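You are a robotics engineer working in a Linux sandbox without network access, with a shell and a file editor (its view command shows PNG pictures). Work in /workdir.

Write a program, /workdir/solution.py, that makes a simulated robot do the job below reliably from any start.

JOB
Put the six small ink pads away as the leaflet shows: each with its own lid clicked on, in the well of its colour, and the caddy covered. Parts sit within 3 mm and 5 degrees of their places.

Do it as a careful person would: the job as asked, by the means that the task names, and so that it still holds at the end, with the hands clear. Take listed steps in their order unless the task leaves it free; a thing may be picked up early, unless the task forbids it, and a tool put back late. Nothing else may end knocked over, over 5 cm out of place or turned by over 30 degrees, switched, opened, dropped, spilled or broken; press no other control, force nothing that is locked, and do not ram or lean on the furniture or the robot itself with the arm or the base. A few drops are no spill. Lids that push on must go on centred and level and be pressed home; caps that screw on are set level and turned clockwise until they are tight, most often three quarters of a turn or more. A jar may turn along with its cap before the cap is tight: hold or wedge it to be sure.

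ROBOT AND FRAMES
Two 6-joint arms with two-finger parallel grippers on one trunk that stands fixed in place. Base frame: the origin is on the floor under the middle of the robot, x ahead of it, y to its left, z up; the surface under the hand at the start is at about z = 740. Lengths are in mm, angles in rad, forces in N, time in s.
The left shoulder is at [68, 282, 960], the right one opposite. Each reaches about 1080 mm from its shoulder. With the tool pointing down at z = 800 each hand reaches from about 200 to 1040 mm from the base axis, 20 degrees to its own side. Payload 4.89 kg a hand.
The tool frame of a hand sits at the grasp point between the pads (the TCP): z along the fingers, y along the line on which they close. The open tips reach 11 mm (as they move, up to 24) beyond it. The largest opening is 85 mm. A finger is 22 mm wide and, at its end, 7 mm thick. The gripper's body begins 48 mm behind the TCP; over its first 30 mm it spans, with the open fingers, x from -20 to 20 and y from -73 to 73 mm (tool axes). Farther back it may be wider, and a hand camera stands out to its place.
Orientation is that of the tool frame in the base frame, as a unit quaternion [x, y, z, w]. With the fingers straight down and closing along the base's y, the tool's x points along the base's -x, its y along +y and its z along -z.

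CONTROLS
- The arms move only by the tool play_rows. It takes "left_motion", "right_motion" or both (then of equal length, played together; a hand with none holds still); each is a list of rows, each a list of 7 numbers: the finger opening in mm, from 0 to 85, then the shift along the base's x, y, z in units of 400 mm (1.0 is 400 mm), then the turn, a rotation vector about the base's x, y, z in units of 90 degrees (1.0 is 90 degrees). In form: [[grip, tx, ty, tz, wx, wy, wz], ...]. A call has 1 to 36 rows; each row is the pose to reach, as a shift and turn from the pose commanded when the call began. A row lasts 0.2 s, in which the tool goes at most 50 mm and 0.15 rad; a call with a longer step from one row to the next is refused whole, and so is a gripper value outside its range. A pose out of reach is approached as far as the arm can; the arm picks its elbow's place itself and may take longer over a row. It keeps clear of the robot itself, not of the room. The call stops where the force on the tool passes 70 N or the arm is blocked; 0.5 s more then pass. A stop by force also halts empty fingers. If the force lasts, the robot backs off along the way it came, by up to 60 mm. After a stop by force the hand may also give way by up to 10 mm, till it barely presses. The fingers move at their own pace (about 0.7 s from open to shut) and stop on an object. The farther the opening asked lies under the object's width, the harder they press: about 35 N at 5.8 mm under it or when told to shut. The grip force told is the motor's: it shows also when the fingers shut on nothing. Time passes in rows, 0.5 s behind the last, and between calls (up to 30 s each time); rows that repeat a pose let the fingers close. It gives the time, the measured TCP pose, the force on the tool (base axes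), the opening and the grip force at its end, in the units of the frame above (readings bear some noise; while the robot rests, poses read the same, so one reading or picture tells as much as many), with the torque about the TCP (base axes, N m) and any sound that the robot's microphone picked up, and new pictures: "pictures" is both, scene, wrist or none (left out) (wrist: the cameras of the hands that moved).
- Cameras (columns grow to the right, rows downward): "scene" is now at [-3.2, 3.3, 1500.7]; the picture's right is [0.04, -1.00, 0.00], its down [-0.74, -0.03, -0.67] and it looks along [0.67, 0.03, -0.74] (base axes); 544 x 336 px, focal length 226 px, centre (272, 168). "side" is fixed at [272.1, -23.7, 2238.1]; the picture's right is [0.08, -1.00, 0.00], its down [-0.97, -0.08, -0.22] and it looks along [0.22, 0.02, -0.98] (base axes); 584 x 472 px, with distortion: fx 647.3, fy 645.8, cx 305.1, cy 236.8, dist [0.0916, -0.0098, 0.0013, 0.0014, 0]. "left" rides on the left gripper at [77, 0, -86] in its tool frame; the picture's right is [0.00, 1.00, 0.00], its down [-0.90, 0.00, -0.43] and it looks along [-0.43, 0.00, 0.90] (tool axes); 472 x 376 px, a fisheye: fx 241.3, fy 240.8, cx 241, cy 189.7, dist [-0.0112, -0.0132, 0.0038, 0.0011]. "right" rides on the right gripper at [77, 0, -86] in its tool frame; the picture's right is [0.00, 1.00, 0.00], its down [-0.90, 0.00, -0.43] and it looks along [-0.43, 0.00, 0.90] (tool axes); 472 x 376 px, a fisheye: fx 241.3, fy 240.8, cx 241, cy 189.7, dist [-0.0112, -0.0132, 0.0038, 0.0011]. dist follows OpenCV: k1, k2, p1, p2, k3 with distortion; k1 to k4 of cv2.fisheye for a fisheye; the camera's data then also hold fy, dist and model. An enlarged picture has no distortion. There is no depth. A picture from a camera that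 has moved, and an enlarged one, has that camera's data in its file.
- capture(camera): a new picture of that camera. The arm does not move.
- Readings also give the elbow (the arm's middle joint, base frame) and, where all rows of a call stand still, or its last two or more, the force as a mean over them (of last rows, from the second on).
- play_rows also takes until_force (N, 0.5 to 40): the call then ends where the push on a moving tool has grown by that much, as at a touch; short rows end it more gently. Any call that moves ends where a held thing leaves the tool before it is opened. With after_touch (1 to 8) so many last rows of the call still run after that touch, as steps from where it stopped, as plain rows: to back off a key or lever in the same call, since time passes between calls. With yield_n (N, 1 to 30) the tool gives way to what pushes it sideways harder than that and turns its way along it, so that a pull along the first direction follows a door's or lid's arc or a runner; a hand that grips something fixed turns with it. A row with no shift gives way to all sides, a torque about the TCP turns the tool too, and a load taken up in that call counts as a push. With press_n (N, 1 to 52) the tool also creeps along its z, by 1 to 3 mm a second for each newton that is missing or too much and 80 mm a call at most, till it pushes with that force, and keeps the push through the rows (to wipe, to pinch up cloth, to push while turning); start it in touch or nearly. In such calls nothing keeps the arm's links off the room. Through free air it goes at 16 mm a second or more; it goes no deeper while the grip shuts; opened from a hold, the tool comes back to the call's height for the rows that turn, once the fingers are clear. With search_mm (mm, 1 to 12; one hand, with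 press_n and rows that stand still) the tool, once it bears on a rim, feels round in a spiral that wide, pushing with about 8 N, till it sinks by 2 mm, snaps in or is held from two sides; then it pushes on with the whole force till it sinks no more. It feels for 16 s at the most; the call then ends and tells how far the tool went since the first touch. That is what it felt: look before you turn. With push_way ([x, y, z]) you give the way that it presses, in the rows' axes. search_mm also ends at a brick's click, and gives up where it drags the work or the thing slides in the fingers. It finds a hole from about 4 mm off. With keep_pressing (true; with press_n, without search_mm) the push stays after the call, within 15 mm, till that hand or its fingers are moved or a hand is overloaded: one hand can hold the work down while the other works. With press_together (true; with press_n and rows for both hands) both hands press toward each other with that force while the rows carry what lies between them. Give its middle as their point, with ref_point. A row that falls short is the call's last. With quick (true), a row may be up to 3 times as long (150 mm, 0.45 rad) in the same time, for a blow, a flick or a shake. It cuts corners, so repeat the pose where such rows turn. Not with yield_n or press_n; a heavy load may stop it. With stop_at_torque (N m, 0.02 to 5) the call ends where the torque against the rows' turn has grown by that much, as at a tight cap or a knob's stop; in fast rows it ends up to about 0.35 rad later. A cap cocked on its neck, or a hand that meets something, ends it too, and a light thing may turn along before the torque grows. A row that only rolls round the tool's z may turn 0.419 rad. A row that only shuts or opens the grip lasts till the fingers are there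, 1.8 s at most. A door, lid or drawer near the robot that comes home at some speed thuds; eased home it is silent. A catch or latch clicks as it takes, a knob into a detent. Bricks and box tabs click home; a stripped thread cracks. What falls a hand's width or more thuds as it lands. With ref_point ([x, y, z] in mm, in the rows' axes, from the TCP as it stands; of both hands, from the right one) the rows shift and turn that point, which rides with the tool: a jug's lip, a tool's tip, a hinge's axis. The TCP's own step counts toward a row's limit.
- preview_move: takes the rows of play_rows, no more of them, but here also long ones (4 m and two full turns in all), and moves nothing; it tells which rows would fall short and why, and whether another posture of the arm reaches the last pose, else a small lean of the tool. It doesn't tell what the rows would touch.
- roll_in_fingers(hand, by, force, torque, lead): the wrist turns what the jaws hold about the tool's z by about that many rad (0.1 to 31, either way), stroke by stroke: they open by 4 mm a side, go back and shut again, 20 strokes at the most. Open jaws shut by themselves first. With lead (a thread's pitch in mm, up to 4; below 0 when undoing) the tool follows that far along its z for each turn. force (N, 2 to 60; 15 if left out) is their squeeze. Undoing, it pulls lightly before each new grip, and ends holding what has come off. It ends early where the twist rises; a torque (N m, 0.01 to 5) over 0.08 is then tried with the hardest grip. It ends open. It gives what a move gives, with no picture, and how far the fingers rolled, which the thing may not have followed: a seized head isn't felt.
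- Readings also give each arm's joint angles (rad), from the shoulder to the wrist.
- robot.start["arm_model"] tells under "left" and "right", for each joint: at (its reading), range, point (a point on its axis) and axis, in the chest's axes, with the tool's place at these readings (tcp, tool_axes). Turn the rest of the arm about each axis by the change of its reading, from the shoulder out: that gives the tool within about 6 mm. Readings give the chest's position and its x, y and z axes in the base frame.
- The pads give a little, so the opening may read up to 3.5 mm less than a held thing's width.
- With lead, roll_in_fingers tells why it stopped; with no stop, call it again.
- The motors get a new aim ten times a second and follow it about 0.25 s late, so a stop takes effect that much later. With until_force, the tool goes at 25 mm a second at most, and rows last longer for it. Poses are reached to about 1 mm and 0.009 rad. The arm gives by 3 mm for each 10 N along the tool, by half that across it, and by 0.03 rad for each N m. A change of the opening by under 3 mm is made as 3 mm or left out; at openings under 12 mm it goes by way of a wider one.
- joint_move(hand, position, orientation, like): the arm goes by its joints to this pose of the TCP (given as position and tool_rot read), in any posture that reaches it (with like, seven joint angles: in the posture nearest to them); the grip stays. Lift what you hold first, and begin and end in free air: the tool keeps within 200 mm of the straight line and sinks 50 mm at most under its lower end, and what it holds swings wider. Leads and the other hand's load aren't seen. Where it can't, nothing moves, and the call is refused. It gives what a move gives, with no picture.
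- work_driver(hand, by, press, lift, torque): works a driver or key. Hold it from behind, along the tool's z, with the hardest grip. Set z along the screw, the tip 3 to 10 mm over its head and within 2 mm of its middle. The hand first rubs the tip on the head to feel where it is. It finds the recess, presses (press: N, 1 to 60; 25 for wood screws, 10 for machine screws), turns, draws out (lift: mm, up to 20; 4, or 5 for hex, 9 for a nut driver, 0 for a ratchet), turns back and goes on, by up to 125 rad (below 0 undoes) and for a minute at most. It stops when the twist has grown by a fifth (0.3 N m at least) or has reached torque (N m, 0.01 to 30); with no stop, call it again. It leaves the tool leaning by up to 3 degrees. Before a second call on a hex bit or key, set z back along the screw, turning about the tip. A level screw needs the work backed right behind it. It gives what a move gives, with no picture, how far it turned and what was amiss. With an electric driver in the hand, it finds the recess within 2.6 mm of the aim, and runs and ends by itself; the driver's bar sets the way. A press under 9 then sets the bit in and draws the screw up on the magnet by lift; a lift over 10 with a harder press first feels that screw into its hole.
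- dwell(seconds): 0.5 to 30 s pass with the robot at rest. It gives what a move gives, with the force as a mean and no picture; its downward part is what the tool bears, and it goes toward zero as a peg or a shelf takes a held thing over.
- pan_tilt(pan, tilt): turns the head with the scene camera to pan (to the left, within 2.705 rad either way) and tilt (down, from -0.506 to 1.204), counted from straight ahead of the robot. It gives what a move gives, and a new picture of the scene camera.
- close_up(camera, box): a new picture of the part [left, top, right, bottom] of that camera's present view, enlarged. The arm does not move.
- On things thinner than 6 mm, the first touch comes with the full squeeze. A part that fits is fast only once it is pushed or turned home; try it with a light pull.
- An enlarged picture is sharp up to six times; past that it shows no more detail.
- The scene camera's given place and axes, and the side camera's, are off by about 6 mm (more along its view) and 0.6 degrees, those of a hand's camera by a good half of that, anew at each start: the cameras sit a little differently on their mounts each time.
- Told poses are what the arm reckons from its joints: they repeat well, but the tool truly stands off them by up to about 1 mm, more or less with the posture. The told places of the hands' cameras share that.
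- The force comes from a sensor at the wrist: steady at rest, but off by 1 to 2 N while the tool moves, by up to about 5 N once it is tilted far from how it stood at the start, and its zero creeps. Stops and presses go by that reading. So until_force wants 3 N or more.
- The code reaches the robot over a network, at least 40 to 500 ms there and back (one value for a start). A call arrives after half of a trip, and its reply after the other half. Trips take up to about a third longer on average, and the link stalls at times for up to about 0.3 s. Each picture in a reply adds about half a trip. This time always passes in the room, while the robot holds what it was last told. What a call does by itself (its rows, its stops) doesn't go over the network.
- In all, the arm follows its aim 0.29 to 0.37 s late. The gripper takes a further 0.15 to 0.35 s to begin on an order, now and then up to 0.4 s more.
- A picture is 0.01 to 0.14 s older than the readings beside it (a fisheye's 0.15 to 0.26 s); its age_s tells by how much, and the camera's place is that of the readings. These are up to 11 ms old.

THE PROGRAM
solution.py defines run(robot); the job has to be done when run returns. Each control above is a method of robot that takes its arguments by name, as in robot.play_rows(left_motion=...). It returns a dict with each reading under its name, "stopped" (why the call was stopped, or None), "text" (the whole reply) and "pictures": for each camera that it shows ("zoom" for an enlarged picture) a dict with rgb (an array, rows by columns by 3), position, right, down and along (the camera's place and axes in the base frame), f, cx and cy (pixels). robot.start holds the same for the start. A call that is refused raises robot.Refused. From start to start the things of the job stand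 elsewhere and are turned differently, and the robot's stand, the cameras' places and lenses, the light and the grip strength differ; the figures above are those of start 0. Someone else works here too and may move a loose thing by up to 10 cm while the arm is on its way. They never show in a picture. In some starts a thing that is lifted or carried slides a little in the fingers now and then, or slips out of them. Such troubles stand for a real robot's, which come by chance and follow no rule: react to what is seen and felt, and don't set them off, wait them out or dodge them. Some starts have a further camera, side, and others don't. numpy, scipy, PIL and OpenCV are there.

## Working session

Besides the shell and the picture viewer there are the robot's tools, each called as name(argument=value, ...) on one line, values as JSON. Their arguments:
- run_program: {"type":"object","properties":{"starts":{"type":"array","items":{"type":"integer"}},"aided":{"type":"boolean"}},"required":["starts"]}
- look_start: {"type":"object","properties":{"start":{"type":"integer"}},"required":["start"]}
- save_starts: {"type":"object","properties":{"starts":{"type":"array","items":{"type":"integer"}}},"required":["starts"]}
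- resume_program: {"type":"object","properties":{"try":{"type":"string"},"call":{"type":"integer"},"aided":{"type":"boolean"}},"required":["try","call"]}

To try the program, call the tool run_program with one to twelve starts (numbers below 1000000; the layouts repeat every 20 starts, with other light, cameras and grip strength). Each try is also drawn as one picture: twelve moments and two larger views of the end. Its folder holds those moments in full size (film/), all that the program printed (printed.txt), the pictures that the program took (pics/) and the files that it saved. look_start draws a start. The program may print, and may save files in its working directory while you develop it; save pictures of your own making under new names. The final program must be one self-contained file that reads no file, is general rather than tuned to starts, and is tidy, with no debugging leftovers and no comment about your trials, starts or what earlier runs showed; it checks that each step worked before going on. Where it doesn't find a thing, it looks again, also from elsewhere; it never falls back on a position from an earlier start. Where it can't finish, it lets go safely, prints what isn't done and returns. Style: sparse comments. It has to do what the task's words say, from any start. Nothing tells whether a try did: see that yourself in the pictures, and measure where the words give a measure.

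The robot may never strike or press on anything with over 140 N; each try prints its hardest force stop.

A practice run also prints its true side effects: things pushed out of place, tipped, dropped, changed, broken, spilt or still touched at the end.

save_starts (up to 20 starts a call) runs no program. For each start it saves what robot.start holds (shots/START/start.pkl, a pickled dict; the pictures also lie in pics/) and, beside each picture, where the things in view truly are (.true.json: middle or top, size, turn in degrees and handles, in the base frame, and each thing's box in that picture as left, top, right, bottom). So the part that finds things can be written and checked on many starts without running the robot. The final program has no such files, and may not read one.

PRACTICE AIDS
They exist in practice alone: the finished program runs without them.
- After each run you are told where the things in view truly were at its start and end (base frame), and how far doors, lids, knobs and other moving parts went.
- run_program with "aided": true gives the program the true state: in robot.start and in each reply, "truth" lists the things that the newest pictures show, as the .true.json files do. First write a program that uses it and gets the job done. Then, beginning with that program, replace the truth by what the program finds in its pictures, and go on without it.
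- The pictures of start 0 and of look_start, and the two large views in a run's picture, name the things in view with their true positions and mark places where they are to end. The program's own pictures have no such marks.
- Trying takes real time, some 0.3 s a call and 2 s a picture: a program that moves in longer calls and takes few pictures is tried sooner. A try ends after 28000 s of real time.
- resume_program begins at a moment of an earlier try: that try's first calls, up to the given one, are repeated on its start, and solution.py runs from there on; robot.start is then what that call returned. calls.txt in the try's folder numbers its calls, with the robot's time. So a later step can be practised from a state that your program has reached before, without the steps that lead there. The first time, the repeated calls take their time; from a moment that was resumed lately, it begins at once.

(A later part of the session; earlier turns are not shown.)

View /tmp/a.png

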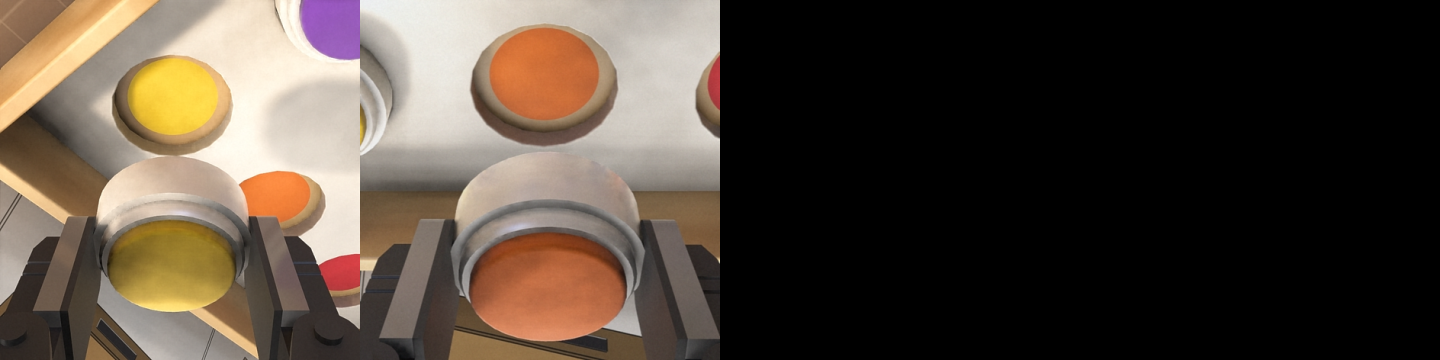

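```bash
cd /workdir && wc -l dev/main.py && sed -n 1,520p dev/main.py
```

```text
1463 dev/main.py
"""Puts six ink pads in the wells of their colours, clicks their lids on and covers the caddy.

All things are found with the hand cameras, which are first calibrated on the caddy.
Lengths are in mm. A thing's own frame has its origin under its middle and z up;
the caddy's has its origin on the wells' floor and x from the label to the back.
"""
from collections import Counter
from contextlib import suppress
from dataclasses import dataclass, replace
from itertools import combinations, product

import cv2
import numpy as np
from scipy.ndimage import gaussian_filter, gaussian_filter1d, map_coordinates
from scipy.optimize import least_squares
from scipy.spatial.transform import Rotation

# In the leaflet's order.
HUES = {"purple": 270, "blue": 222, "green": 122, "yellow": 45, "orange": 20, "red": 358}
WELLS = {"purple": (-33, -64), "blue": (-33, 0), "green": (-33, 64),
         "yellow": (33, -64), "orange": (33, 0), "red": (33, 64)}
COVER = ("cover", "")
STEPS = [*product(("pad", "lid"), HUES), COVER]

TABLE = 740.0
RADIUS = 20.0
FELT_RADIUS, FELT_BEVEL, NECK_TOP, SHOULDER = 15.37, 0.2, 19.25, 15.0
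RING_RADII = (9.0, 13.6)
WAIST = {"pad": 7.5, "lid": 6.0}  # the middle of the full-width part
RIMS = {"pad": ((RADIUS, -7.0), (RADIUS, 7.5), (FELT_RADIUS, 14.9)), "lid": ((RADIUS, -6.0), (RADIUS, 5.5))}
DISC_RADIUS, WELL_RADIUS, DECK = 16.0, 20.75, 6.7
HALF_BOX, WALL, BOTTOM = np.array([78.9, 109.8]), 6.0, 6.0
LIP, KNOB_TOP, KNOB_RADIUS = 6.0, 32.0, 12.7
HEIGHT = {"pad": 22.4, "lid": 12.0, "well": 0.0, "caddy": 34.8, "cover": 10.0}

TIP = 22.4
SHUT_TIP = np.array([11, 0, 23.8])
TIP_ABOVE_FOOT = {"pad": 6.5, "lid": 1.8, "cover": 13.0}
WIDTH = {"pad": 2 * RADIUS, "lid": 2 * RADIUS, "cover": 2 * KNOB_RADIUS}
RIM_WIDTH = 6.0  # of a lid's wall between flat fingers
LEAN = 15.0  # degrees; the far wells are out of reach of an upright hand
FULL_LEANS = (35.0, -55.0)  # as far as camera and wrist stay clear of the table
HOVER = 55.0

UP = np.array([0.0, 0.0, 1.0])
LEVEL = Rotation.identity()


class Trouble(Exception):
    """A step can't be finished."""


class Dropped(Exception):
    """The held thing has left the fingers."""


def name(key):
    return f"{key[1]} {key[0]}".strip()


# ---------------------------------------------------------------- geometry

def unit(v):
    return v / (np.linalg.norm(v, axis=-1, keepdims=True) + 1e-12)


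def wrap(angle, period=360.0):
    return (angle + period / 2) % period - period / 2


def apart(a, b):
    """Distance seen from above."""
    return float(np.linalg.norm(a[:2] - b[:2]))


def about_z(degrees):
    return Rotation.from_euler("z", degrees, degrees=True)


def turn_between(a, b):
    return Rotation.align_vectors([b], [a])[0]


def tilt_to(axis):
    return turn_between(UP, axis)


def degrees_between(a, b):
    return np.degrees((a * b.inv()).magnitude())


def hand_rot(yaw, lean):
    """Fingers down and leaning away from the hand's camera; at yaw 0 that is on the robot's side."""
    return Rotation.from_euler("ZY", [yaw, 180 - lean], degrees=True)


def arc(radius, z, start=0.0, end=360.0, middle=(0, 0)):
    a = np.radians(np.linspace(start, end, int(abs(end - start) / 9), endpoint=False))
    return np.column_stack([middle[0] + radius * np.cos(a), middle[1] + radius * np.sin(a), np.full_like(a, z)])


def box_sides(half, z):
    corners = [np.array([i * half[0], j * half[1], z]) for i, j in ((1, -1), (1, 1), (-1, 1), (-1, -1))]
    return [np.linspace(a, b, 36)[2:-2] for a, b in zip(corners, corners[1:] + corners[:1])]


@dataclass(frozen=True, eq=False)
class Thing:
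    kind: str
    colour: str
    foot: np.ndarray
    rot: Rotation = LEVEL

    def __str__(self):
        return f"{self.colour} {self.kind}".strip()

    def at(self, local):
        return self.foot + self.rot.apply(local)

    @property
    def key(self):
        return self.kind, self.colour

    @property
    def axis(self):
        return self.rot.apply(UP)

    @property
    def top(self):
        return self.foot + self.axis * HEIGHT[self.kind]

    @property
    def waist(self):
        return self.foot + self.axis * WAIST[self.kind]

    @property
    def tilt(self):
        return np.degrees(np.arccos(np.clip(self.axis[2], -1, 1)))

    @property
    def yaw(self):
        x, y, _ = self.rot.apply([1, 0, 0])
        return np.degrees(np.arctan2(y, x))

    @property
    def is_round(self):
        return self.kind not in ("caddy", "cover")

    def moved(self, change):
        """Shifted, and turned about the middle of its top."""
        rot = Rotation.from_rotvec(change[3:]) * self.rot
        return replace(self, foot=self.top + change[:3] - rot.apply(UP) * HEIGHT[self.kind], rot=rot)

    def with_axis(self, axis):
        return self.moved(np.r_[0, 0, 0, turn_between(self.axis, axis).as_rotvec()])

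    def upended(self):
        return replace(self, foot=self.top, rot=self.rot * Rotation.from_rotvec([np.pi, 0, 0]))

    def outwardly(self):
        """An upright thing that takes up the same room."""
        return self.upended() if self.tilt > 100 else self

    def laid(self, place, yaw, quarters):
        """Resting on a place, tipped towards the hand's camera by so many quarter turns."""
        rot, half = Rotation.from_euler("ZY", [yaw, -90 * quarters], degrees=True), HEIGHT[self.kind] / 2
        return replace(self, foot=place + UP * (RADIUS if quarters % 2 else half) - rot.apply(UP) * half, rot=rot)

    def bounds(self, margin):
        half = (np.full(2, RADIUS) if self.is_round else HALF_BOX) + margin
        return self.at([(i * half[0], j * half[1], z) for i, j, z in product((-1, 1), (-1, 1), (0, HEIGHT[self.kind]))])

    def gap(self, points):
        """How far the nearest point stays beside or above it; in the caddy, within its walls."""
        p = self.rot.inv().apply(points - self.foot)
        if self.is_round:
            aside = np.hypot(p[:, 0], p[:, 1]) - RADIUS
        else:
            aside = (np.abs(p[:, :2]) - HALF_BOX).max(1)
        if self.kind == "caddy" and np.median(aside) < 0:
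            aside = -aside - WALL
        return np.maximum(aside, p[:, 2] - HEIGHT[self.kind]).min()


# ---------------------------------------------------------------- seeing

class View:
    """A picture with its camera; mount corrects the told place (mm) and axes (rad) in the camera's frame."""

    def __init__(self, picture, mount):
        self.rgb = picture["rgb"]
        self.focal = np.array([picture["f"], picture.get("fy", picture["f"])])
        self.middle = np.array([picture["cx"], picture["cy"]])
        self.dist = picture["dist"] if picture.get("model") == "fisheye" else None
        told = np.column_stack([picture[k] for k in ("right", "down", "along")])
        self.eye = picture["position"] + told @ mount[:3]
        self.axes = told @ Rotation.from_rotvec(mount[3:]).as_matrix()
        self.hand = picture.get("hand")

    def bend(self, angle):
        return angle * (1 + sum(k * angle ** (2 * i + 2) for i, k in enumerate(self.dist)))

    def project(self, points):
        c = (points - self.eye) @ self.axes
        if self.dist is None:
            return self.middle + self.focal * c[..., :2] / np.maximum(c[..., 2:], 1.0)
        off = np.linalg.norm(c[..., :2], axis=-1, keepdims=True) + 1e-9
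        return self.middle + self.focal * c[..., :2] / off * self.bend(np.minimum(np.arctan2(off, c[..., 2:]), 1.4))

    def rays(self, pixels):
        xy = (pixels - self.middle) / self.focal
        off = np.linalg.norm(xy, axis=-1, keepdims=True) + 1e-9
        angle = np.arctan(off)
        if self.dist is not None:
            angle = off = np.minimum(off, 1.4)
            for _ in range(6):
                angle = angle + off - self.bend(angle)
        return np.concatenate([unit(xy) * np.sin(angle), np.cos(angle)], -1) @ self.axes.T

    def point_on(self, ray, z):
        return self.eye + ray * (z - self.eye[2]) / min(ray[2], -1e-3)

    def shows(self, points):
        """Which points are in the picture and not behind the hand."""
        pixels = self.project(points)
        shown = ((pixels > 2) & (pixels < np.array(self.rgb.shape[1::-1]) - 3)).all(-1)
        if self.dist is not None:
            shown &= np.linalg.norm((pixels - self.middle) / self.focal, axis=-1) < 1.0
        pos, rot, opening = self.hand
        eye, ray = (self.eye - pos) @ rot.as_matrix(), (points - self.eye) @ rot.as_matrix()
        for x in (12, 0, -12):
            part = (x - eye[0]) / np.minimum(ray[..., 0], -1e-6)
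            out, z = np.abs(eye[1] + part * ray[..., 1]) - opening / 2, eye[2] + part * ray[..., 2]
            shown &= (part > 1) | (z > TIP + 2) | (out > 50) | (out < -1) & (z > -32)
        return shown

    def sample(self, pixels):
        at = [pixels[..., 1], pixels[..., 0]]
        return np.stack([map_coordinates(self.rgb[..., k], at, np.float32, 1, "nearest") for k in range(3)], -1)

    def colours(self, points):
        return self.sample(self.project(points))


def hue_saturation(rgb):
    rgb = np.asarray(rgb, np.float32)
    hsv = cv2.cvtColor(rgb.reshape(-1, 1, 3), cv2.COLOR_RGB2HSV).reshape(rgb.shape)
    return hsv[..., 0], hsv[..., 1] * hsv[..., 2] / (hsv[..., 2] + 12)


def vividness(hue, saturation, wanted):
    return saturation * np.clip(1.6 - np.abs(wrap(hue - wanted)) / 18, 0, 1)


def whiteness(rgb):
    return rgb.min(-1)


def brightness(rgb):
    return rgb.mean(-1)


def colour_of(hue):
    return min(HUES, key=lambda colour: abs(wrap(hue - HUES[colour])))


def bearing(view, thing):
    """In which direction the camera lies, in degrees round the thing's axis."""
    x, y, _ = thing.rot.inv().apply(view.eye - thing.foot)
    return np.degrees(np.arctan2(y, x))


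def hue_of(view, thing):
    """From the top and the near side; glare and overexposure count little."""
    near = bearing(view, thing)
    side = {"lid": [(RADIUS, 4), (RADIUS, 8)], "pad": [(FELT_RADIUS, 21)], "well": []}[thing.kind]
    points = [arc(5, HEIGHT[thing.kind])] + [arc(radius, z, near - 54, near + 63) for radius, z in side]
    rgb = view.colours(thing.at(np.vstack(points)))
    weights = (hue_saturation(rgb)[1] + 0.01) ** 2 * np.where(rgb.max(1) > 248, 0.05, 1)
    return float(hue_saturation(weights @ rgb / weights.sum())[0])


def named(view, thing):
    return replace(thing, colour=colour_of(hue_of(view, thing)))


def outline(thing, view, empty=()):
    """Edges in the thing's frame, each with the colour that lies on its left, seen from above."""
    def well(colour, middle):
        return [(arc(DISC_RADIUS, 0, middle=middle), colour), (arc(WELL_RADIUS, DECK, 360, 0, middle), "white")]

    top = HEIGHT[thing.kind]
    if thing.kind == "lid":
        return [(arc(RING_RADII[0], top, 360, 0), "white"), (arc(RING_RADII[1], top), "white")]
    if thing.kind == "pad":
        near = bearing(view, thing)
        far_rim = arc(FELT_RADIUS, top, near + 90, near + 279)
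        far_rim[:, :2] *= 1 - FELT_BEVEL / FELT_RADIUS * np.sin(np.linspace(0, np.pi, len(far_rim)))[:, None]
        return [(far_rim, thing.colour), (arc(FELT_RADIUS, NECK_TOP, near - 81, near + 90), thing.colour)]
    if thing.kind == "well":
        return well(thing.colour, (0, 0))
    edges = [(side, "light") for side in box_sides(HALF_BOX, top)]
    if thing.kind == "caddy":
        edges += [(side[::-1], "light") for side in box_sides(HALF_BOX - WALL, top)]
    return edges + [edge for colour in empty for edge in well(colour, WELLS[colour])]


def drop(profiles):
    return -4 * gaussian_filter1d(profiles, 4, axis=1, order=1)[:, 7:-7]


def end_of(colour, profiles):
    """Where the colour ends in each row of samples, and whether that is clear."""
    light = profiles ** 2.2  # blur is even only in linear light
    light = 150 * light / (light.mean((1, 2), keepdims=True) + 300)
    if colour in HUES:
        tint = profiles @ np.cos(np.radians(HUES[colour] - np.array([0, 120, 240])))
        fall = drop(800 * tint / (profiles.sum(-1) + 20))
        fall += np.clip(-400 * drop(np.log(whiteness(profiles) + 20)), 0, 3 * np.maximum(fall, 0))
        nearness = np.exp(-((np.arange(fall.shape[1]) - fall.argmax(1)[:, None]) / 11) ** 2)
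        place = (np.linalg.norm(drop(light), axis=-1) * nearness).argmax(1)
    else:
        fall = drop(whiteness(light) if colour == "white" else brightness(light))
        place = fall.argmax(1)
    return place + 7, (fall.max(1) > 2.5) & (fall.argmax(1) > 0) & (fall.argmax(1) < fall.shape[1] - 1)


def trace(view, thing, reach, empty=()):
    """Seeks the outline within reach (mm): its points in view, where each was found, and the way across."""
    pixels_per_mm = view.focal[0] / np.linalg.norm(thing.top - view.eye)
    span = max(reach * pixels_per_mm, 1.5) + 2
    steps = np.arange(-span, span, 0.25)
    found = []
    for local, colour in outline(thing, view, empty):
        pixels = view.project(thing.at(local))
        along = unit(np.gradient(pixels, axis=0))
        across = np.column_stack([-along[:, 1], along[:, 0]])
        lines = pixels[:, None] + across[:, None] * steps[:, None]
        profiles = np.mean([view.sample(lines + k * along[:, None]) for k in (-1.5, 0, 1.5)], 0)
        place, clear = end_of(colour, profiles)
        shown = view.shows(thing.at(local))
        edge = pixels + across * steps[place, None]
        found.append((local[shown], edge[shown], across[shown], clear[shown]))
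    return [np.concatenate(column) for column in zip(*found)]


def misses(view, thing, traced):
    local, edge, across, clear = traced
    return np.where(clear, ((view.project(thing.at(local)) - edge) * across).sum(1), 5.0) if len(local) else clear * 1.0


def fit(view, guess, reaches, aside=20.0, height=8.0, tilt=0.2, empty=()):
    """Moves the guess onto its outline, as far as it is unsure. Also gives the share of the outline that matched."""
    slack = np.array([aside, aside, height, tilt, tilt, 1e-3 if guess.is_round else 0.2])
    pixels_per_mm = view.focal[0] / np.linalg.norm(guess.top - view.eye)
    change, share = np.zeros(6), 0.0
    for reach in reaches:
        traced = trace(view, guess.moved(change), reach, empty)
        if traced[3].sum() < 20:
            return guess, 0.0
        scale = max(0.5, 0.1 * reach * pixels_per_mm)

        def residuals(x):
            miss = misses(view, guess.moved(x), traced) / scale
            return np.r_[np.sign(miss) * np.sqrt(np.log1p(miss ** 2)), x / slack]

        change = least_squares(residuals, change, x_scale=slack, max_nfev=12).x
        share = np.mean(np.abs(misses(view, guess.moved(change), traced)) < max(1.0, 0.25 * pixels_per_mm))
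    return guess.moved(change), share


def ellipse_points(ellipse, scale=1.0):
    (u, v), (a, b), angle = ellipse
    t = np.linspace(0, 2 * np.pi, 24, endpoint=False)
    z = complex(u, v) + scale / 2 * (a * np.cos(t) + 1j * b * np.sin(t)) * np.exp(1j * np.radians(angle))
    return np.column_stack([z.real, z.imag])


def find_ellipses(view):
    """Outlines of round patches in one of the six colours, one for each patch."""
    hue, saturation = hue_saturation(cv2.GaussianBlur(view.rgb.astype(np.float32), (0, 0), 0.7))
    found = []
    for wanted in HUES.values():
        strength = vividness(hue, saturation, wanted)
        for level in np.arange(0.07, 0.85, 0.06):
            contours, tree = cv2.findContours((strength > level).astype(np.uint8), cv2.RETR_CCOMP, cv2.CHAIN_APPROX_NONE)
            for contour, links in zip(contours, tree[0] if contours else []):
                if links[3] >= 0 or len(contour) < 16:
                    continue
                (u, v), (a, b), angle = cv2.fitEllipse(contour)
                if not 4 < a <= b < 3.5 * a or cv2.contourArea(contour) < 0.7 * a * b:
                    continue
                z = (contour[:, 0] @ [1, 1j] - complex(u, v)) * np.exp(-1j * np.radians(angle))
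                if np.std(np.hypot(2 * z.real / a, 2 * z.imag / b)) < 0.025 + 0.7 / a:
                    ellipse = ((u, v), (a + 1, b + 1), angle)
                    inner, outer = (vividness(*hue_saturation(view.sample(ellipse_points(ellipse, s))), wanted)
                                    for s in (0.8, 1.2))
                    found.append((np.mean(inner - outer), ellipse))
    kept = []
    for contrast, ellipse in sorted(found, reverse=True):
        if contrast > 0.04 and not any(np.hypot(*np.subtract(ellipse[0], other[0])) < 0.2 * other[1][1]
                                       and 0.75 < ellipse[1][1] / other[1][1] < 1.33 for other in kept):
            kept.append(ellipse)
    return kept


class Patch:
    """A round patch of colour in a picture: its line of sight, its radius as an angle and its likely axis."""

    def __init__(self, view, ellipse):
        core, middle, between, beyond = (view.sample(ellipse_points(ellipse, s)) for s in (0.35, 0.6, 1.26, 1.85))
        hue, saturation = hue_saturation(np.median(core, 0))
        self.colour = colour_of(hue)
        self.plain = np.mean(vividness(*hue_saturation(middle), hue) > 0.6 * saturation) > 0.8
        self.ringed = np.mean(whiteness(between) > np.maximum(whiteness(beyond), whiteness(middle)) + 2) > 0.5
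        rays = view.rays(ellipse_points(ellipse))
        self.eye, self.ray = view.eye, unit(rays.mean(0))
        _, spread, ways = np.linalg.svd(rays / (rays @ self.ray)[:, None] - self.ray)
        self.size, flat = spread[0] * np.sqrt(2 / len(rays)), spread[1] / spread[0]
        self.axis = unit(max((sign * ways[1] * np.sqrt(1 - flat ** 2) - flat * self.ray for sign in (1, -1)),
                             key=lambda axis: axis[2]))

    def passes(self, point):
        """How far the line of sight goes by a point."""
        return np.linalg.norm(np.cross(point - self.eye, self.ray))

    def guesses(self):
        """The lid whose middle dot, or the pad whose felt this would be."""
        radii = {"lid": RING_RADII[0], "pad": FELT_RADIUS + 0.3} if self.ringed else {"pad": FELT_RADIUS + 0.3}
        return [Thing(kind, self.colour, self.eye + self.ray * radius / self.size - self.axis * HEIGHT[kind],
                      tilt_to(self.axis)) for kind, radius in radii.items() if self.plain]


def find_patches(view):
    return [Patch(view, ellipse) for ellipse in find_ellipses(view)]


def at_height(view, thing, z):
    """The thing, slid along the line of sight until its foot is at z."""
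    ray = thing.top - view.eye
    return replace(thing, foot=thing.foot + ray * (z - thing.foot[2]) / ray[2])


def sight(view):
    """The pads and lids in an enlarged picture; an empty well looks like a low pad."""
    seen = []
    guesses = [guess for patch in find_patches(view) for guess in patch.guesses()]
    for guess in sorted(guesses, key=lambda guess: guess.kind):
        if TABLE - 40 < guess.foot[2] < TABLE + 90 and guess.tilt < 50:
            thing, share = fit(view, guess, (2.0, 1.0, 0.5))
            if share > 0.7 and TABLE - 15 < thing.foot[2] < TABLE + 65 and all(
                    np.linalg.norm(np.cross(other.top - view.eye, unit(thing.top - view.eye))) > 12 for other in seen):
                seen.append(named(view, thing))
    return seen


def spot(view, guess, within, tilt=0.2):
    """Measures a pad, lid or well that is expected near the guess."""
    starts = [guess]
    for other in (other for patch in find_patches(view) for other in patch.guesses()):
        if (other.kind == "lid") == (guess.kind == "lid") and np.linalg.norm(other.top - guess.top) < within + 12:
            start = replace(guess, foot=guess.foot + other.top - guess.top)
            starts.append(start.with_axis(other.axis) if tilt > 0.1 else start)
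    thing, share = max((fit(view, start, (3.0, 1.5, 0.8, 0.5), tilt=tilt) for start in starts), key=lambda f: f[1])
    return named(view, thing) if share > 0.6 and np.linalg.norm(thing.top - guess.top) < within else None


def settle(view, thing, axis, degrees):
    """Fits again with the expected axis where the measured one is too near to tell from it."""
    if thing.axis @ axis < np.cos(np.radians(degrees)):
        return thing
    return fit(view, thing.with_axis(axis), (0.8, 0.5), tilt=1e-4)[0]


def is_its_colour(key, rgb, at_top=False):
    hue, saturation = hue_saturation(rgb)
    vivid = np.clip(saturation / 0.2, 0, 1) * np.clip(2.5 - np.abs(wrap(hue - HUES[key[1]])) / 15, 0, 1)
    white = np.clip(3.5 - saturation / 0.1, 0, 1) * (brightness(rgb) > 90)
    return vivid if key[0] == "lid" else np.maximum(white, vivid * at_top)


def silhouette_match(view, key, poses, blur):
    """How well a pad or lid shows in each of these poses, which are rows of its middle and its axis."""
    def clearness(points, across):
        inside, outside, before, behind = (np.log(view.colours(points + blur * way) + 20)
                                           for way in (-across, across, np.cross(across, ray), np.cross(ray, across)))
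        contrast = np.linalg.norm(inside - outside, axis=-1)
        return contrast / (contrast + 2 * np.linalg.norm(before - behind, axis=-1) + 0.04)

    middle, axis = poses[:, None, :3], unit(poses[:, None, 3:])
    ray, distance = unit(middle - view.eye), np.linalg.norm(middle - view.eye, axis=-1, keepdims=True)
    across, circle = unit(np.cross(ray, [1, 0, 0])), arc(1, 0)[::2]
    out = unit(across * circle[:, :1] + np.cross(ray, across) * circle[:, 1:2] - ray * RADIUS / distance)
    along = (out * axis).sum(-1, keepdims=True)
    radii, heights = np.transpose(RIMS[key[0]])
    rim = (radii * np.sqrt(1 - along ** 2) + heights * along).argmax(-1)[..., None]
    edge = radii[rim] * unit(out - along * axis) + heights[rim] * axis
    own = np.min([is_its_colour(key, view.colours(middle + part * edge), along[..., 0] > 0.3) for part in (0.3, 0.85)], 0)

    # The near half of the rim at the end that faces the camera.
    end, beside, half = np.where((ray * axis).sum(-1, keepdims=True) > 0, 0, -1), unit(np.cross(ray, axis)), arc(1, 0, -63, 72)[::2]
    near = np.cross(beside, axis)
    spoke = near * half[:, :1] + beside * half[:, 1:2]
    inner = clearness(middle + radii[end] * spoke + heights[end] * axis, unit(np.cross(np.cross(axis, spoke), ray)))
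    return np.hstack([clearness(middle + edge, out) * own, inner * own.mean(1, keepdims=True)]).mean(1)


def compete(views, key, poses, blurs):
    """Varies the poses and keeps ever fewer of them; gives the winner's middle and axis, and how well it shows."""
    random = np.random.default_rng(0)
    for blur in blurs:
        steps = random.normal(size=(len(poses), max(4000 // len(poses), 1), 6)) * blur * np.repeat([0.8, 0.06], 3)
        steps[:, 0] = 0
        tried = poses[:, None] + steps * random.random((*steps.shape[:2], 1))
        tried[..., 3:] = unit(tried[..., 3:])
        match = np.mean([silhouette_match(view, key, tried.reshape(-1, 6), blur) for view in views], 0).reshape(len(poses), -1)
        poses = tried[range(len(poses)), match.argmax(1)][np.argsort(-match.max(1))[:int(40 * blur ** 2)]]
    return poses[0, :3], poses[0, 3:], match.max()
```

```bash
cd /workdir && sed -n 520,1000p dev/main.py
```

```text
def scan(view, key, z, known):
    """Where, away from the known places, a pad or lid that may lie any way up shows best, and how well."""
    offsets = np.arange(-240, 241, 4.0)
    places = np.array([(view.eye[0] + dx, view.eye[1] + dy, z) for dx, dy in product(offsets, offsets)])
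    places = places[view.shows(places) & (is_its_colour(key, view.colours(places)) > 0.5)]
    for point in known:
        places = places[np.linalg.norm(np.cross(point - view.eye, unit(places - view.eye)), axis=1) > 20]
    if not len(places):
        return None, 0.0
    axes = np.vstack([-UP, arc(1, -1)[::5], arc(1, 0)[:20:4]])
    middle, _, match = compete([view], key, np.array([(*place, *axis) for place in places for axis in axes]), np.linspace(3, 1.5, 8))
    return middle, match


def home_in(views, key, near, ray):
    """The fallen pad or lid that lies about this place and along this ray, and how well it shows."""
    random = np.random.default_rng(0)
    poses = random.normal(size=(4000, 6)) * [6, 6, 4, 1, 1, 1]
    poses[:, :3] += near + ray * random.uniform(-22, 16, (len(poses), 1))
    middle, axis, match = compete(views, key, poses, np.geomspace(3.0, 0.6, 30))
    view = max(views, key=lambda view: abs(unit(view.eye - middle) @ axis))
    cosine = unit(view.eye - middle) @ axis
    facing, averted = (Thing(*key, middle - way * WAIST[key[0]], tilt_to(way)) for way in np.sign(cosine) * np.array([axis, -axis]))
    return facing if shows_top(view, facing) or (key[0] == "pad" and 0 < cosine < 0.7) else averted, match


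def shows_top(view, thing):
    dot, ring, beyond = (view.colours(thing.at(arc(radius, HEIGHT[thing.kind]))) for radius in (6, 11.3, 16.5))
    if thing.kind == "lid":
        return np.mean(whiteness(ring) > np.maximum(whiteness(dot), whiteness(beyond)) + 5) > 0.5
    return hue_saturation(dot)[1].mean() > 0.26


def match_caddy(view, floor, filled):
    """The caddy, from the pattern of its colours; filled tells how high over the floor each of them is."""
    spots = [(patch.colour, complex(*view.point_on(patch.ray, floor + filled[patch.colour])[:2]))
             for patch in find_patches(view)]
    wells = {colour: complex(*middle) for colour, middle in WELLS.items()}
    best, caddy = 3, None
    for (a, at_a), (b, at_b) in combinations(spots, 2):
        if abs(wells[b] - wells[a]) < 80 or abs(abs(turn := (at_b - at_a) / (wells[b] - wells[a])) - 1) > 0.1:
            continue
        middle = at_a - turn * wells[a]
        offs = [min([abs(middle + turn * wells[colour] - at) for seen, at in spots if seen == colour] + [8]) for colour in HUES]
        score = sum(1 - off / 32 for off in offs if off < 8)
        if score > best:
            best = score
            caddy = Thing("caddy", "", np.array([middle.real, middle.imag, floor]), about_z(np.degrees(np.angle(turn))))
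    return caddy


def plate_contrast(view, cover):
    """Along the cover's edge, where in view: how much darker it is just outside."""
    def grey(margins):
        return np.array([brightness(view.colours(cover.at(np.vstack(box_sides(HALF_BOX + m, HEIGHT["cover"])))))
                         for m in margins]) + 10

    shown = view.shows(cover.at(np.vstack(box_sides(HALF_BOX, HEIGHT["cover"]))))
    return np.log(grey((-5, -10)).min(0) / grey((3, 7)).min(0))[shown]


def cover_likeness(view, cover):
    knob, plate = (np.median(view.colours(cover.at(ring)), 0) for ring in (arc(4, KNOB_TOP - 10), arc(45, HEIGHT["cover"])))
    contrast = plate_contrast(view, cover)
    if brightness(knob) > 0.9 * brightness(plate) or abs(wrap(hue_saturation(plate)[0] - 35)) > 30 or cover.tilt > 25:
        return 0.0
    return np.sum(contrast > 0.13) / max(len(contrast), 70)


def find_cover(view, feet):
    """The cover, as a light plate round a dark knob with its foot at about one of these heights, and its likeness."""
    cell, knob = 3.0, feet[0] + KNOB_TOP - 12
    offsets = np.arange(-330, 331, cell)
    grid = np.stack([*np.meshgrid(view.eye[0] + offsets, view.eye[1] + offsets), np.full((len(offsets),) * 2, knob)], -1)
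    grey = cv2.GaussianBlur(brightness(view.colours(grid)), (0, 0), 1.5)
    ring = cv2.circle(np.zeros((29, 29), np.uint8), (14, 14), 14, 1)
    darkness = cv2.erode(grey, ring) / (grey + 10) * view.shows(grid)
    peaks = np.argwhere((darkness == cv2.dilate(darkness, np.ones((15, 15)))) & (darkness > 1.05))
    found = [(None, 0.0)]
    for peak, foot in product(sorted(peaks, key=lambda p: -darkness[tuple(p)])[:4], feet):
        middle = view.point_on(grid[tuple(peak)] - view.eye, foot + KNOB_TOP - 12) - (KNOB_TOP - 12) * UP
        guess = max((Thing("cover", "", middle, about_z(yaw)) for yaw in range(-90, 90, 4)),
                    key=lambda cover: np.clip(plate_contrast(view, cover), -0.1, 0.3).sum())
        cover, share = fit(view, guess, (14, 8, 4, 2, 1))
        found.append((cover, min(share, cover_likeness(view, cover))))
    return max(found, key=lambda entry: entry[1])


def calibrate(pictures, caddy, height=10.0):
    """The camera's mount and the caddy that best explain several views of the empty caddy."""
    slack = np.array([8, 8, 8, 0.01, 0.01, 0.01, 20, 20, height, 0.01, 0.01, 0.2])
    x = np.zeros(12)
    for reach in (7, 5, 3, 2, 0.9, 0.9):
        traces = [trace(View(picture, x[:6]), caddy.moved(x[6:]), reach, HUES) for picture in pictures]

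        def all_misses(x):
            return np.concatenate([misses(View(picture, x[:6]), caddy.moved(x[6:]), traced)
                                   for picture, traced in zip(pictures, traces)])

        x = least_squares(lambda x: np.r_[all_misses(x), x / slack], x, x_scale=slack,
                          loss="cauchy", f_scale=0.4 * reach, max_nfev=15).x
    share = min(np.mean(np.abs(misses(View(picture, x[:6]), caddy.moved(x[6:]), traced)) < 1.0)
                for picture, traced in zip(pictures, traces))
    return x[:6], caddy.moved(x[6:]), share


# ---------------------------------------------------------------- moving

def hand_points(opening):
    """Points on the outside of the fingers, their links, the gripper's body and the camera, in the tool frame."""
    sections = [(0, 0, 11), (0, 7, 11), *((back, 13, 11) for back in (9, 14, 19, 25)),
                (31, 14, 12), (37, 15, 13), (42, 16, 14), (44, 32, 14)]
    fingers = [(x * wide, side * (opening / 2 + out), TIP - back)
               for (back, out, wide), x, side in product(sections, (-1, 0, 1), (-1, 1))]
    body = [(x * wide, y, z) for z, wide in ((-48, 20), (-80, 42), (-120, 42)) for x in (-1, 1) for y in (-40, 0, 40)]
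    camera = [(77 + x, y, -70) for x in (-20, 0, 20) for y in (-25, 0, 25)]
    return np.array(fingers + body + camera)


class Arm:
    def __init__(self, robot, name):
        self.robot, self.name, self.side = robot, name, 1 if name == "left" else -1
        self.pivot = np.add(robot.start["chest position"], robot.start["arm_model"][name]["point"][0])
        self.mount = np.zeros(6)
        self.grip = 85.0
        self.held, self.width = None, 0.0
        self.snapped = False
        self.bias = {"pad": np.zeros(2), "lid": np.zeros(2)}
        self.read(robot.start)
        self.aim, self.aim_rot = self.pos, self.rot
        self.first = View(robot.start["pictures"][name], self.mount), self.pos, self.rot

    def read(self, reply):
        self.pos = np.array(reply[self.name + "_position"], float)
        self.rot = Rotation.from_quat(reply[self.name + "_tool_rot"])
        self.force = np.array(reply[self.name + "_force"], float)
        self.opening = reply[self.name + "_opening"]
        self.snapped |= any(word in str(reply.get("heard")) for word in ("snap", "click"))

    def spare_reach(self, pos, rot):
        """How much farther upper arm and forearm could stretch at this pose."""
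        along = rot.apply(UP)
        wrist = pos - 242 * along - self.pivot
        heading = np.arctan2(wrist[1], wrist[0]) + self.side * np.arcsin(134 / max(np.hypot(*wrist[:2]), 135))
        out = np.array([np.cos(heading), np.sin(heading), 0])
        link = unit(np.cross(np.cross(UP, out), along))
        end = wrist - 100 * link * np.sign(link @ out)
        return min(817 - np.hypot(end @ out, end[2]), pos[1] * self.side + 280)

    def move(self, *legs, grip=None, step=40.0, rest=0, touch=None):
        """Goes through (position, rotation) pairs; tells whether it got to the end."""
        self.grip = self.grip if grip is None else float(grip)
        poses, (pos, rot) = [], (self.aim, self.aim_rot)
        for goal, goal_rot in legs:
            turn = (goal_rot * rot.inv()).as_rotvec()
            count = int(np.ceil(max(np.linalg.norm(goal - pos) / step, np.linalg.norm(turn) / 0.13)))
            poses += [(pos + (goal - pos) * k / count, Rotation.from_rotvec(turn * k / count) * rot)
                      for k in range(1, count + 1)]
            pos, rot = goal, goal_rot
        poses += [(pos, rot)] * max(rest, not poses)
        return all(self.play(poses[i:i + 36], touch) for i in range(0, len(poses), 36))

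    def play(self, poses, touch):
        rows = [[self.grip, *((pos - self.aim) / 400).tolist(),
                 *((rot * self.aim_rot.inv()).as_rotvec() / (np.pi / 2)).tolist()] for pos, rot in poses]
        reply = self.robot.play_rows(**{self.name + "_motion": rows}, **({"until_force": touch} if touch else {}))
        self.read(reply)
        # Rows count from the commanded pose, which the noisy readings only nudge unless the call ended early.
        self.aim, self.aim_rot = poses[-1]
        miss, turn = self.pos - self.aim, (self.rot * self.aim_rot.inv()).as_rotvec()
        pressing = self.force[2] > 3 and not reply["stopped"]
        if not pressing:
            self.aim = self.aim + miss * np.where(np.abs(miss) > 1.5, 1.0, 0.2)
            self.aim_rot = Rotation.from_rotvec(turn * (1.0 if np.linalg.norm(turn) > 0.02 else 0.2)) * self.aim_rot
        if self.held and self.opening < max(self.width - 6, self.width / 4):
            self.held = None
            raise Dropped
        return not reply["stopped"] and (pressing or (np.linalg.norm(miss) < 3 and np.linalg.norm(turn) < 0.03))

    def shift(self, by, **options):
        return self.move((self.aim + by, self.aim_rot), **options)

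    def feel_to(self, pos):
        """Goes slowly towards pos; tells whether it touched something."""
        far = np.linalg.norm(pos - self.aim) > 25
        return not self.move((pos, self.aim_rot), step=4.0 if far else 2.0, touch=4.0)

    def travel(self, pos, rot, safe, grip=None):
        """Up to the safe height, across and down; tells whether it got there."""
        for _ in range(2):
            here, there = (np.array([*p[:2], max(p[2], safe)]) for p in (self.aim, pos))
            near = apart(self.aim, pos) < 20 and degrees_between(rot, self.aim_rot) < 10
            legs = [] if near else [(here, self.aim_rot), (there, rot)]
            if self.move(*legs, (pos, rot), grip=grip, step=30.0 if self.held else 42.0, rest=2):
                return True
        return False

    def picture(self, around=None):
        """The whole view of the hand's camera, or an enlarged one that holds these points."""
        self.robot.__dict__["n"] = self.robot.__dict__.get("n", -1) + 1
        dbg(f"   [{self.robot.n}]", end="")
        box = None
        if around is not None:
            view, pos, rot = self.first
            pixels = view.project(pos + (rot * self.rot.inv()).apply(around - self.pos))
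            middle, half = (pixels.max(0) + pixels.min(0)) / 2, np.maximum(np.ptp(pixels, axis=0) / 2, 40)
            box = np.clip([middle - half, middle + half], 0, view.rgb.shape[1::-1])
        if box is not None and np.ptp(box, axis=0).min() > 30:
            reply, name = self.robot.close_up(camera=self.name, box=[int(v) for v in box.ravel()]), "zoom"
        else:
            reply, name = self.robot.capture(camera=self.name), self.name
        before = self.pos
        if self.name + "_position" in reply:
            self.read(reply)
        LOG.append(dict(arm=self.name, pos=self.pos, quat=self.rot.as_quat(), opening=self.opening, mount=self.mount, drift=self.pos - before))
        return {**reply["pictures"][name], "hand": (self.pos, self.rot, self.opening)}

    def look(self, around=None):
        return View(self.picture(around), self.mount)

    def take(self, thing):
        """Notes where a thing sits in the fingers."""
        self.held = replace(thing, foot=self.rot.inv().apply(thing.foot - self.pos), rot=self.rot.inv() * thing.rot)

    def load(self):
        return replace(self.held, foot=self.pos + self.rot.apply(self.held.foot), rot=self.rot * self.held.rot)

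    def pose_for(self, foot, yaw, axis=UP):
        """The pose that stands the held thing at foot."""
        rot = hand_rot(yaw, LEAN)
        rot = turn_between(rot.apply(self.held.axis), axis) * rot
        return foot - rot.apply(self.held.foot), rot

    @property
    def lean(self):
        """How the hand leans when the held thing is upright."""
        return np.degrees(np.arctan2(-self.held.axis[0], -self.held.axis[2]))

    @property
    def quarters(self):
        """How many quarter turns from upright the hand can set the held thing down."""
        excess = (np.mean(FULL_LEANS) - self.lean) / 90
        return int(excess + 0.45 * np.sign(excess))

    @property
    def yaw(self):
        x, y, _ = self.aim_rot.apply([0, 1, 0])
        return np.degrees(np.arctan2(-x, y))

    def shut_on(self, thing, width):
        """Tells whether the fingers stopped at about this width."""
        self.width, before = width, self.grip
        self.move(grip=max(width - 10, 0))
        dbg(f"   shut {self.opening}")
        if -4.5 < self.opening - width < 2:
            self.take(thing)
        else:
            self.move(grip=before)
        return self.held is not None

    def let_go(self, rise=HOVER):
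        self.held = None
        self.move(grip=self.width + 7)
        self.shift(rise * UP, rest=2)


@dataclass
class Grasp:
    arm: Arm
    pos: np.ndarray
    rot: Rotation
    width: float
    opening: float
    hover: np.ndarray


def grasp_pose(thing, yaw, lean):
    """The pose with the fingers' lower corner just above what the thing stands in."""
    thing, side = thing.outwardly(), np.copysign(1, lean)
    frame = tilt_to(thing.axis) * about_z(yaw)
    corner = thing.foot + frame.apply([-7.8 * side * np.cos(np.radians(2 * lean)), 0, TIP_ABOVE_FOOT[thing.kind]])
    rot = frame * hand_rot(0, lean)
    return corner - rot.apply([11 * side, 0, TIP]), rot


def grasp_styles(thing):
    """Ways to take a thing: the hand's lean to it, a shift in the tool frame, the width gripped and a handicap."""
    tilt, width = thing.outwardly().tilt, WIDTH[thing.kind]
    yield LEAN, (0, 0, 0), width, 0
    for lean in (0, 28) if tilt < 10 else (0, -tilt, tilt, LEAN - tilt, LEAN + tilt):
        shifts = (0,) if not thing.is_round else (0, -3, 4, 8) if abs(lean) < 60 else (7, 0, 14)
        for shift in shifts:
            handicap = abs(shift - shifts[0]) + 15 * (not FULL_LEANS[1] <= lean <= FULL_LEANS[0])
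            yield lean, (shift * np.copysign(1, lean), 0, 0), width, handicap
    if thing.kind == "lid" and thing.tilt > 135:
        for lean, side in product((0, -min(tilt, 30), min(tilt, 30)), (-1, 1)):
            yield lean, (2 * np.copysign(1, lean), side * (RADIUS - RIM_WIDTH / 2), -4), RIM_WIDTH, 25


def likeliest_offset(expected, missed):
    """Where to try next, ahead of and beside the place seen; depth makes the first less sure."""
    grid = np.stack(np.meshgrid(*[np.arange(-3.5, 3.6, 0.25)] * 2), -1)
    belief = (1 + ((grid / [1.6, 1.0]) ** 2).sum(-1)) ** -3
    for miss in missed:
        belief *= 1 - 0.85 * np.exp(-(np.linalg.norm(expected + grid - miss, axis=-1) / 0.8) ** 4)
    return expected + grid.reshape(-1, 2)[gaussian_filter(belief, 1.5).argmax()]


# ---------------------------------------------------------------- the job

class Job:
    def __init__(self, robot):
        self.arms = [Arm(robot, "left"), Arm(robot, "right")]
        self.active = None
        self.floor = TABLE + 14
        self.caddy = None
        self.front = None
        self.things = {}
        self.last_seen = {}
        self.done = set()
        self.clicked = set()
        self.snagged, self.bad_spots = [], []
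        self.side = 1

    # ------------------------------------------------------------ places

    @property
    def safe(self):
        return self.floor + HEIGHT["caddy"] + 52

    def seat(self, kind, colour):
        """Where a thing's foot belongs."""
        if kind == "cover":
            return self.caddy.at([0, 0, HEIGHT["caddy"] - LIP])
        return self.caddy.at([*WELLS[colour], SHOULDER if kind == "lid" else 0])

    def is_seated(self, thing):
        seat = self.seat(*thing.key)
        aside, above, tilt = (4, 2.5, 4) if thing.is_round else (8, 1.5, 1.2)
        return apart(thing.foot, seat) < aside and -2.5 < thing.foot[2] - seat[2] < above and thing.tilt < tilt

    def in_caddy(self, point):
        return (np.abs(self.caddy.rot.inv().apply(point - self.caddy.foot)[:2]) < HALF_BOX).all()

    def is_well(self, thing):
        return thing.kind == "pad" and self.in_caddy(thing.top) and thing.foot[2] < self.floor - 6

    def others(self, thing):
        known = [other for key, other in self.things.items() if key != thing.key]
        return [other for other in known + [self.caddy] if apart(other.foot, thing.foot) < 320]

    def set_caddy(self, caddy):
        self.caddy = replace(caddy, foot=np.array([*caddy.foot[:2], self.floor]), rot=about_z(caddy.yaw))
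        for key in self.done:
            self.things[key] = Thing(*key, self.seat(*key))

    def use(self, arm):
        if self.active not in (arm, None):
            self.park(self.active)
        self.active = arm
        return arm

    def park(self, arm):
        arm.travel(np.array([450.0, 520 * arm.side, TABLE + 280]), hand_rot(0, 0), self.safe)

    def go_look(self, arm, pos, rot):
        """Goes as near to a viewing pose as the arm reaches well."""
        for _ in range(60):
            if arm.spare_reach(pos, rot) > 15:
                break
            pos = pos + 8 * unit((arm.pivot - pos) * [1, 1, 0])
        self.use(arm).travel(pos, rot, self.safe, grip=None if arm.held else 85)

    # ------------------------------------------------------------ finding

    def stops(self, arm, turned):
        """Viewing poses over the arm's half of the table."""
        stops = ([(720, 140, 50, 0), (520, 120, -50, 0), (560, 440, 50, 0), (740, 400, -50, 0)] if turned else
                 [(710, 80, 0, 8), (520, 80, 0, 0), (520, 380, 0, 0), (750, 360, 0, 8)])
        return [(np.array([x, y * arm.side, TABLE + 220]), hand_rot(yaw, lean)) for x, y, yaw, lean in stops]

    def match_caddy(self, view):
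        filled = {colour: SHOULDER + HEIGHT["lid"] if ("lid", colour) in self.done else
                  HEIGHT["pad"] if ("pad", colour) in self.done else 0.0 for colour in HUES}
        return match_caddy(view, self.floor, filled)

    def find_caddy(self, arm):
        """Measures the caddy anew, looking from further places until it is found."""
        empty = [colour for colour in HUES if ("pad", colour) not in self.done]
        near = [(35, 0, 150), (60, 0, 220), (60, 110, 200), (60, -110, 200)] if self.caddy else []
        poses = [(self.caddy.foot + [-back, aside, up], hand_rot(0, 5)) for back, aside, up in near]
        for pose in poses + self.stops(arm, False) + self.stops(arm, True):
            self.go_look(arm, *pose)
            view = arm.look()
            guess = self.match_caddy(view)
            if guess:
                caddy, share = fit(view, guess, (4, 2, 1, 1), height=4, tilt=0.005, empty=empty)
                dbg(f"   caddy {guess.foot.round(1)} {guess.yaw:.1f} -> {caddy.foot.round(1)} {caddy.yaw:.2f} share {share:.2f}")
                if share > 0.5:
                    self.set_caddy(caddy)
                    return
        raise Trouble("the caddy isn't to be seen")

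    def calibrate(self, arm):
        """Finds out how the hand's camera sits; gives the pictures and the caddy as they show it."""
        for _ in range(4):
            pictures = []
            for back, up, yaw, lean in ((60, 130, 0, 25), (0, 90, 0, LEAN), (25, 125, 65 * arm.side, 0),
                                        (25, 125, -65 * arm.side, 0), (40, 150, 0, -5)):
                self.go_look(arm, self.caddy.foot + [-back, 0, up], hand_rot(yaw, lean))
                pictures.append(arm.picture(self.caddy.bounds(0)))
            mount, caddy, share = calibrate(pictures, self.match_caddy(View(pictures[-1], arm.mount)) or self.caddy)
            dbg(f"{arm.name} mount {np.round(mount * [1, 1, 1, 1e3, 1e3, 1e3], 2).tolist()} caddy {caddy.foot.round(1)} {caddy.yaw:.1f} share {share:.2f}")
            if share > 0.55:
                arm.mount = mount
                self.set_caddy(caddy)
                return pictures, caddy
            self.find_caddy(arm)
        raise Trouble("the caddy isn't to be seen clearly")

    def inspect(self, arm, view):
        """Maps the cover, and each patch of colour that the map doesn't explain, from an enlarged picture."""
        checked = []
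        for patch in find_patches(view):
            place = view.point_on(patch.ray, self.floor + 10)
            distance = np.linalg.norm(place - view.eye)
            if (distance > (270 if self.in_caddy(place) else 480) or not 6 < patch.size * distance < 27
                    or any(patch.passes(top) < 14 for top in checked + [thing.top for thing in self.things.values()])):
                continue
            checked.append(place)
            for thing in sight(arm.look(Thing("pad", "", place - 10 * UP).bounds(20))):
                dbg(f"   sighted {thing} {thing.foot.round(1)} tilt {thing.tilt:.0f} from {distance:.0f}")
                taken = any(key == thing.key or (key[0] == thing.kind and np.linalg.norm(self.seat(*key) - thing.foot) < 8)
                            for key in self.done)
                if not taken and not self.is_well(thing) and (distance < 270 or not self.in_caddy(thing.top)):
                    self.things[thing.key] = thing
        if COVER not in self.things:
            cover, likeness = find_cover(view, self.floor + np.array([-BOTTOM, 12, 28]))
            dbg(f"   cover likeness {likeness:.2f}")
            if likeness > 0.6:
                self.things[COVER] = cover

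    def get_ready(self):
        self.park(self.arms[1])
        self.find_caddy(self.arms[0])
        self.front = self.caddy.foot[:2] - [160, 0]
        surveys = [self.calibrate(arm) for arm in self.arms]
        self.floor = np.mean([caddy.foot[2] for _, caddy in surveys])
        for arm, (pictures, caddy) in zip(self.arms, surveys):
            self.set_caddy(caddy)
            arm.mount = calibrate(pictures, self.caddy, height=1e-3)[0]
            dbg(f"final {arm.name} mount {np.round(arm.mount * [1, 1, 1, 1e3, 1e3, 1e3], 2).tolist()}")
        for arm in self.arms[::-1]:
            for pose in self.stops(arm, False):
                self.go_look(arm, *pose)
                self.inspect(arm, arm.look())

    def looks_at(self, place):
        """Hands and poses to see a place from three sides."""
        poses = [(np.array([*place[:2], self.floor + 135]) - about_z(yaw).apply([back, 0, 0]), hand_rot(yaw, lean))
                 for back, yaw, lean in ((-35, 0, 0), (40, 60, 5), (70, -60, 15))]
        arm = max(self.arms, key=lambda arm: min(arm.spare_reach(*poses[0]), 0) + 5 * (arm is self.active))
        return [(arm, pose) for pose in poses]

    def find_fallen(self, view, key, ruled_out):
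        """A pad or lid on its side or upside down, if the view hints at one, and how sure that is (1 is enough)."""
        known = [thing for thing in self.things.values() if thing.is_round]
        bare = [thing.top for thing in known if not (key[0] == "lid" and thing.kind == "pad" and self.in_caddy(thing.top))]
        place, match = scan(view, key, self.floor + 14, bare + ruled_out)
        dbg(f"   scan {match:.2f}")
        if match < 0.58:
            return None, 0.0
        ruled_out.append(place)
        views = []
        for arm, pose in self.looks_at(place):
            self.go_look(arm, *pose)
            views.append(arm.look(Thing(*key, place - 10 * UP).bounds(22)))
        thing, match = home_in(views, key, place, unit(place - view.eye))
        dbg(f"   fallen {thing} {thing.waist.round(1)} axis {thing.axis.round(2)} match {match:.2f}")
        if thing.waist[2] < TABLE or any(np.linalg.norm(other.waist - thing.waist) < 9 for other in known):
```

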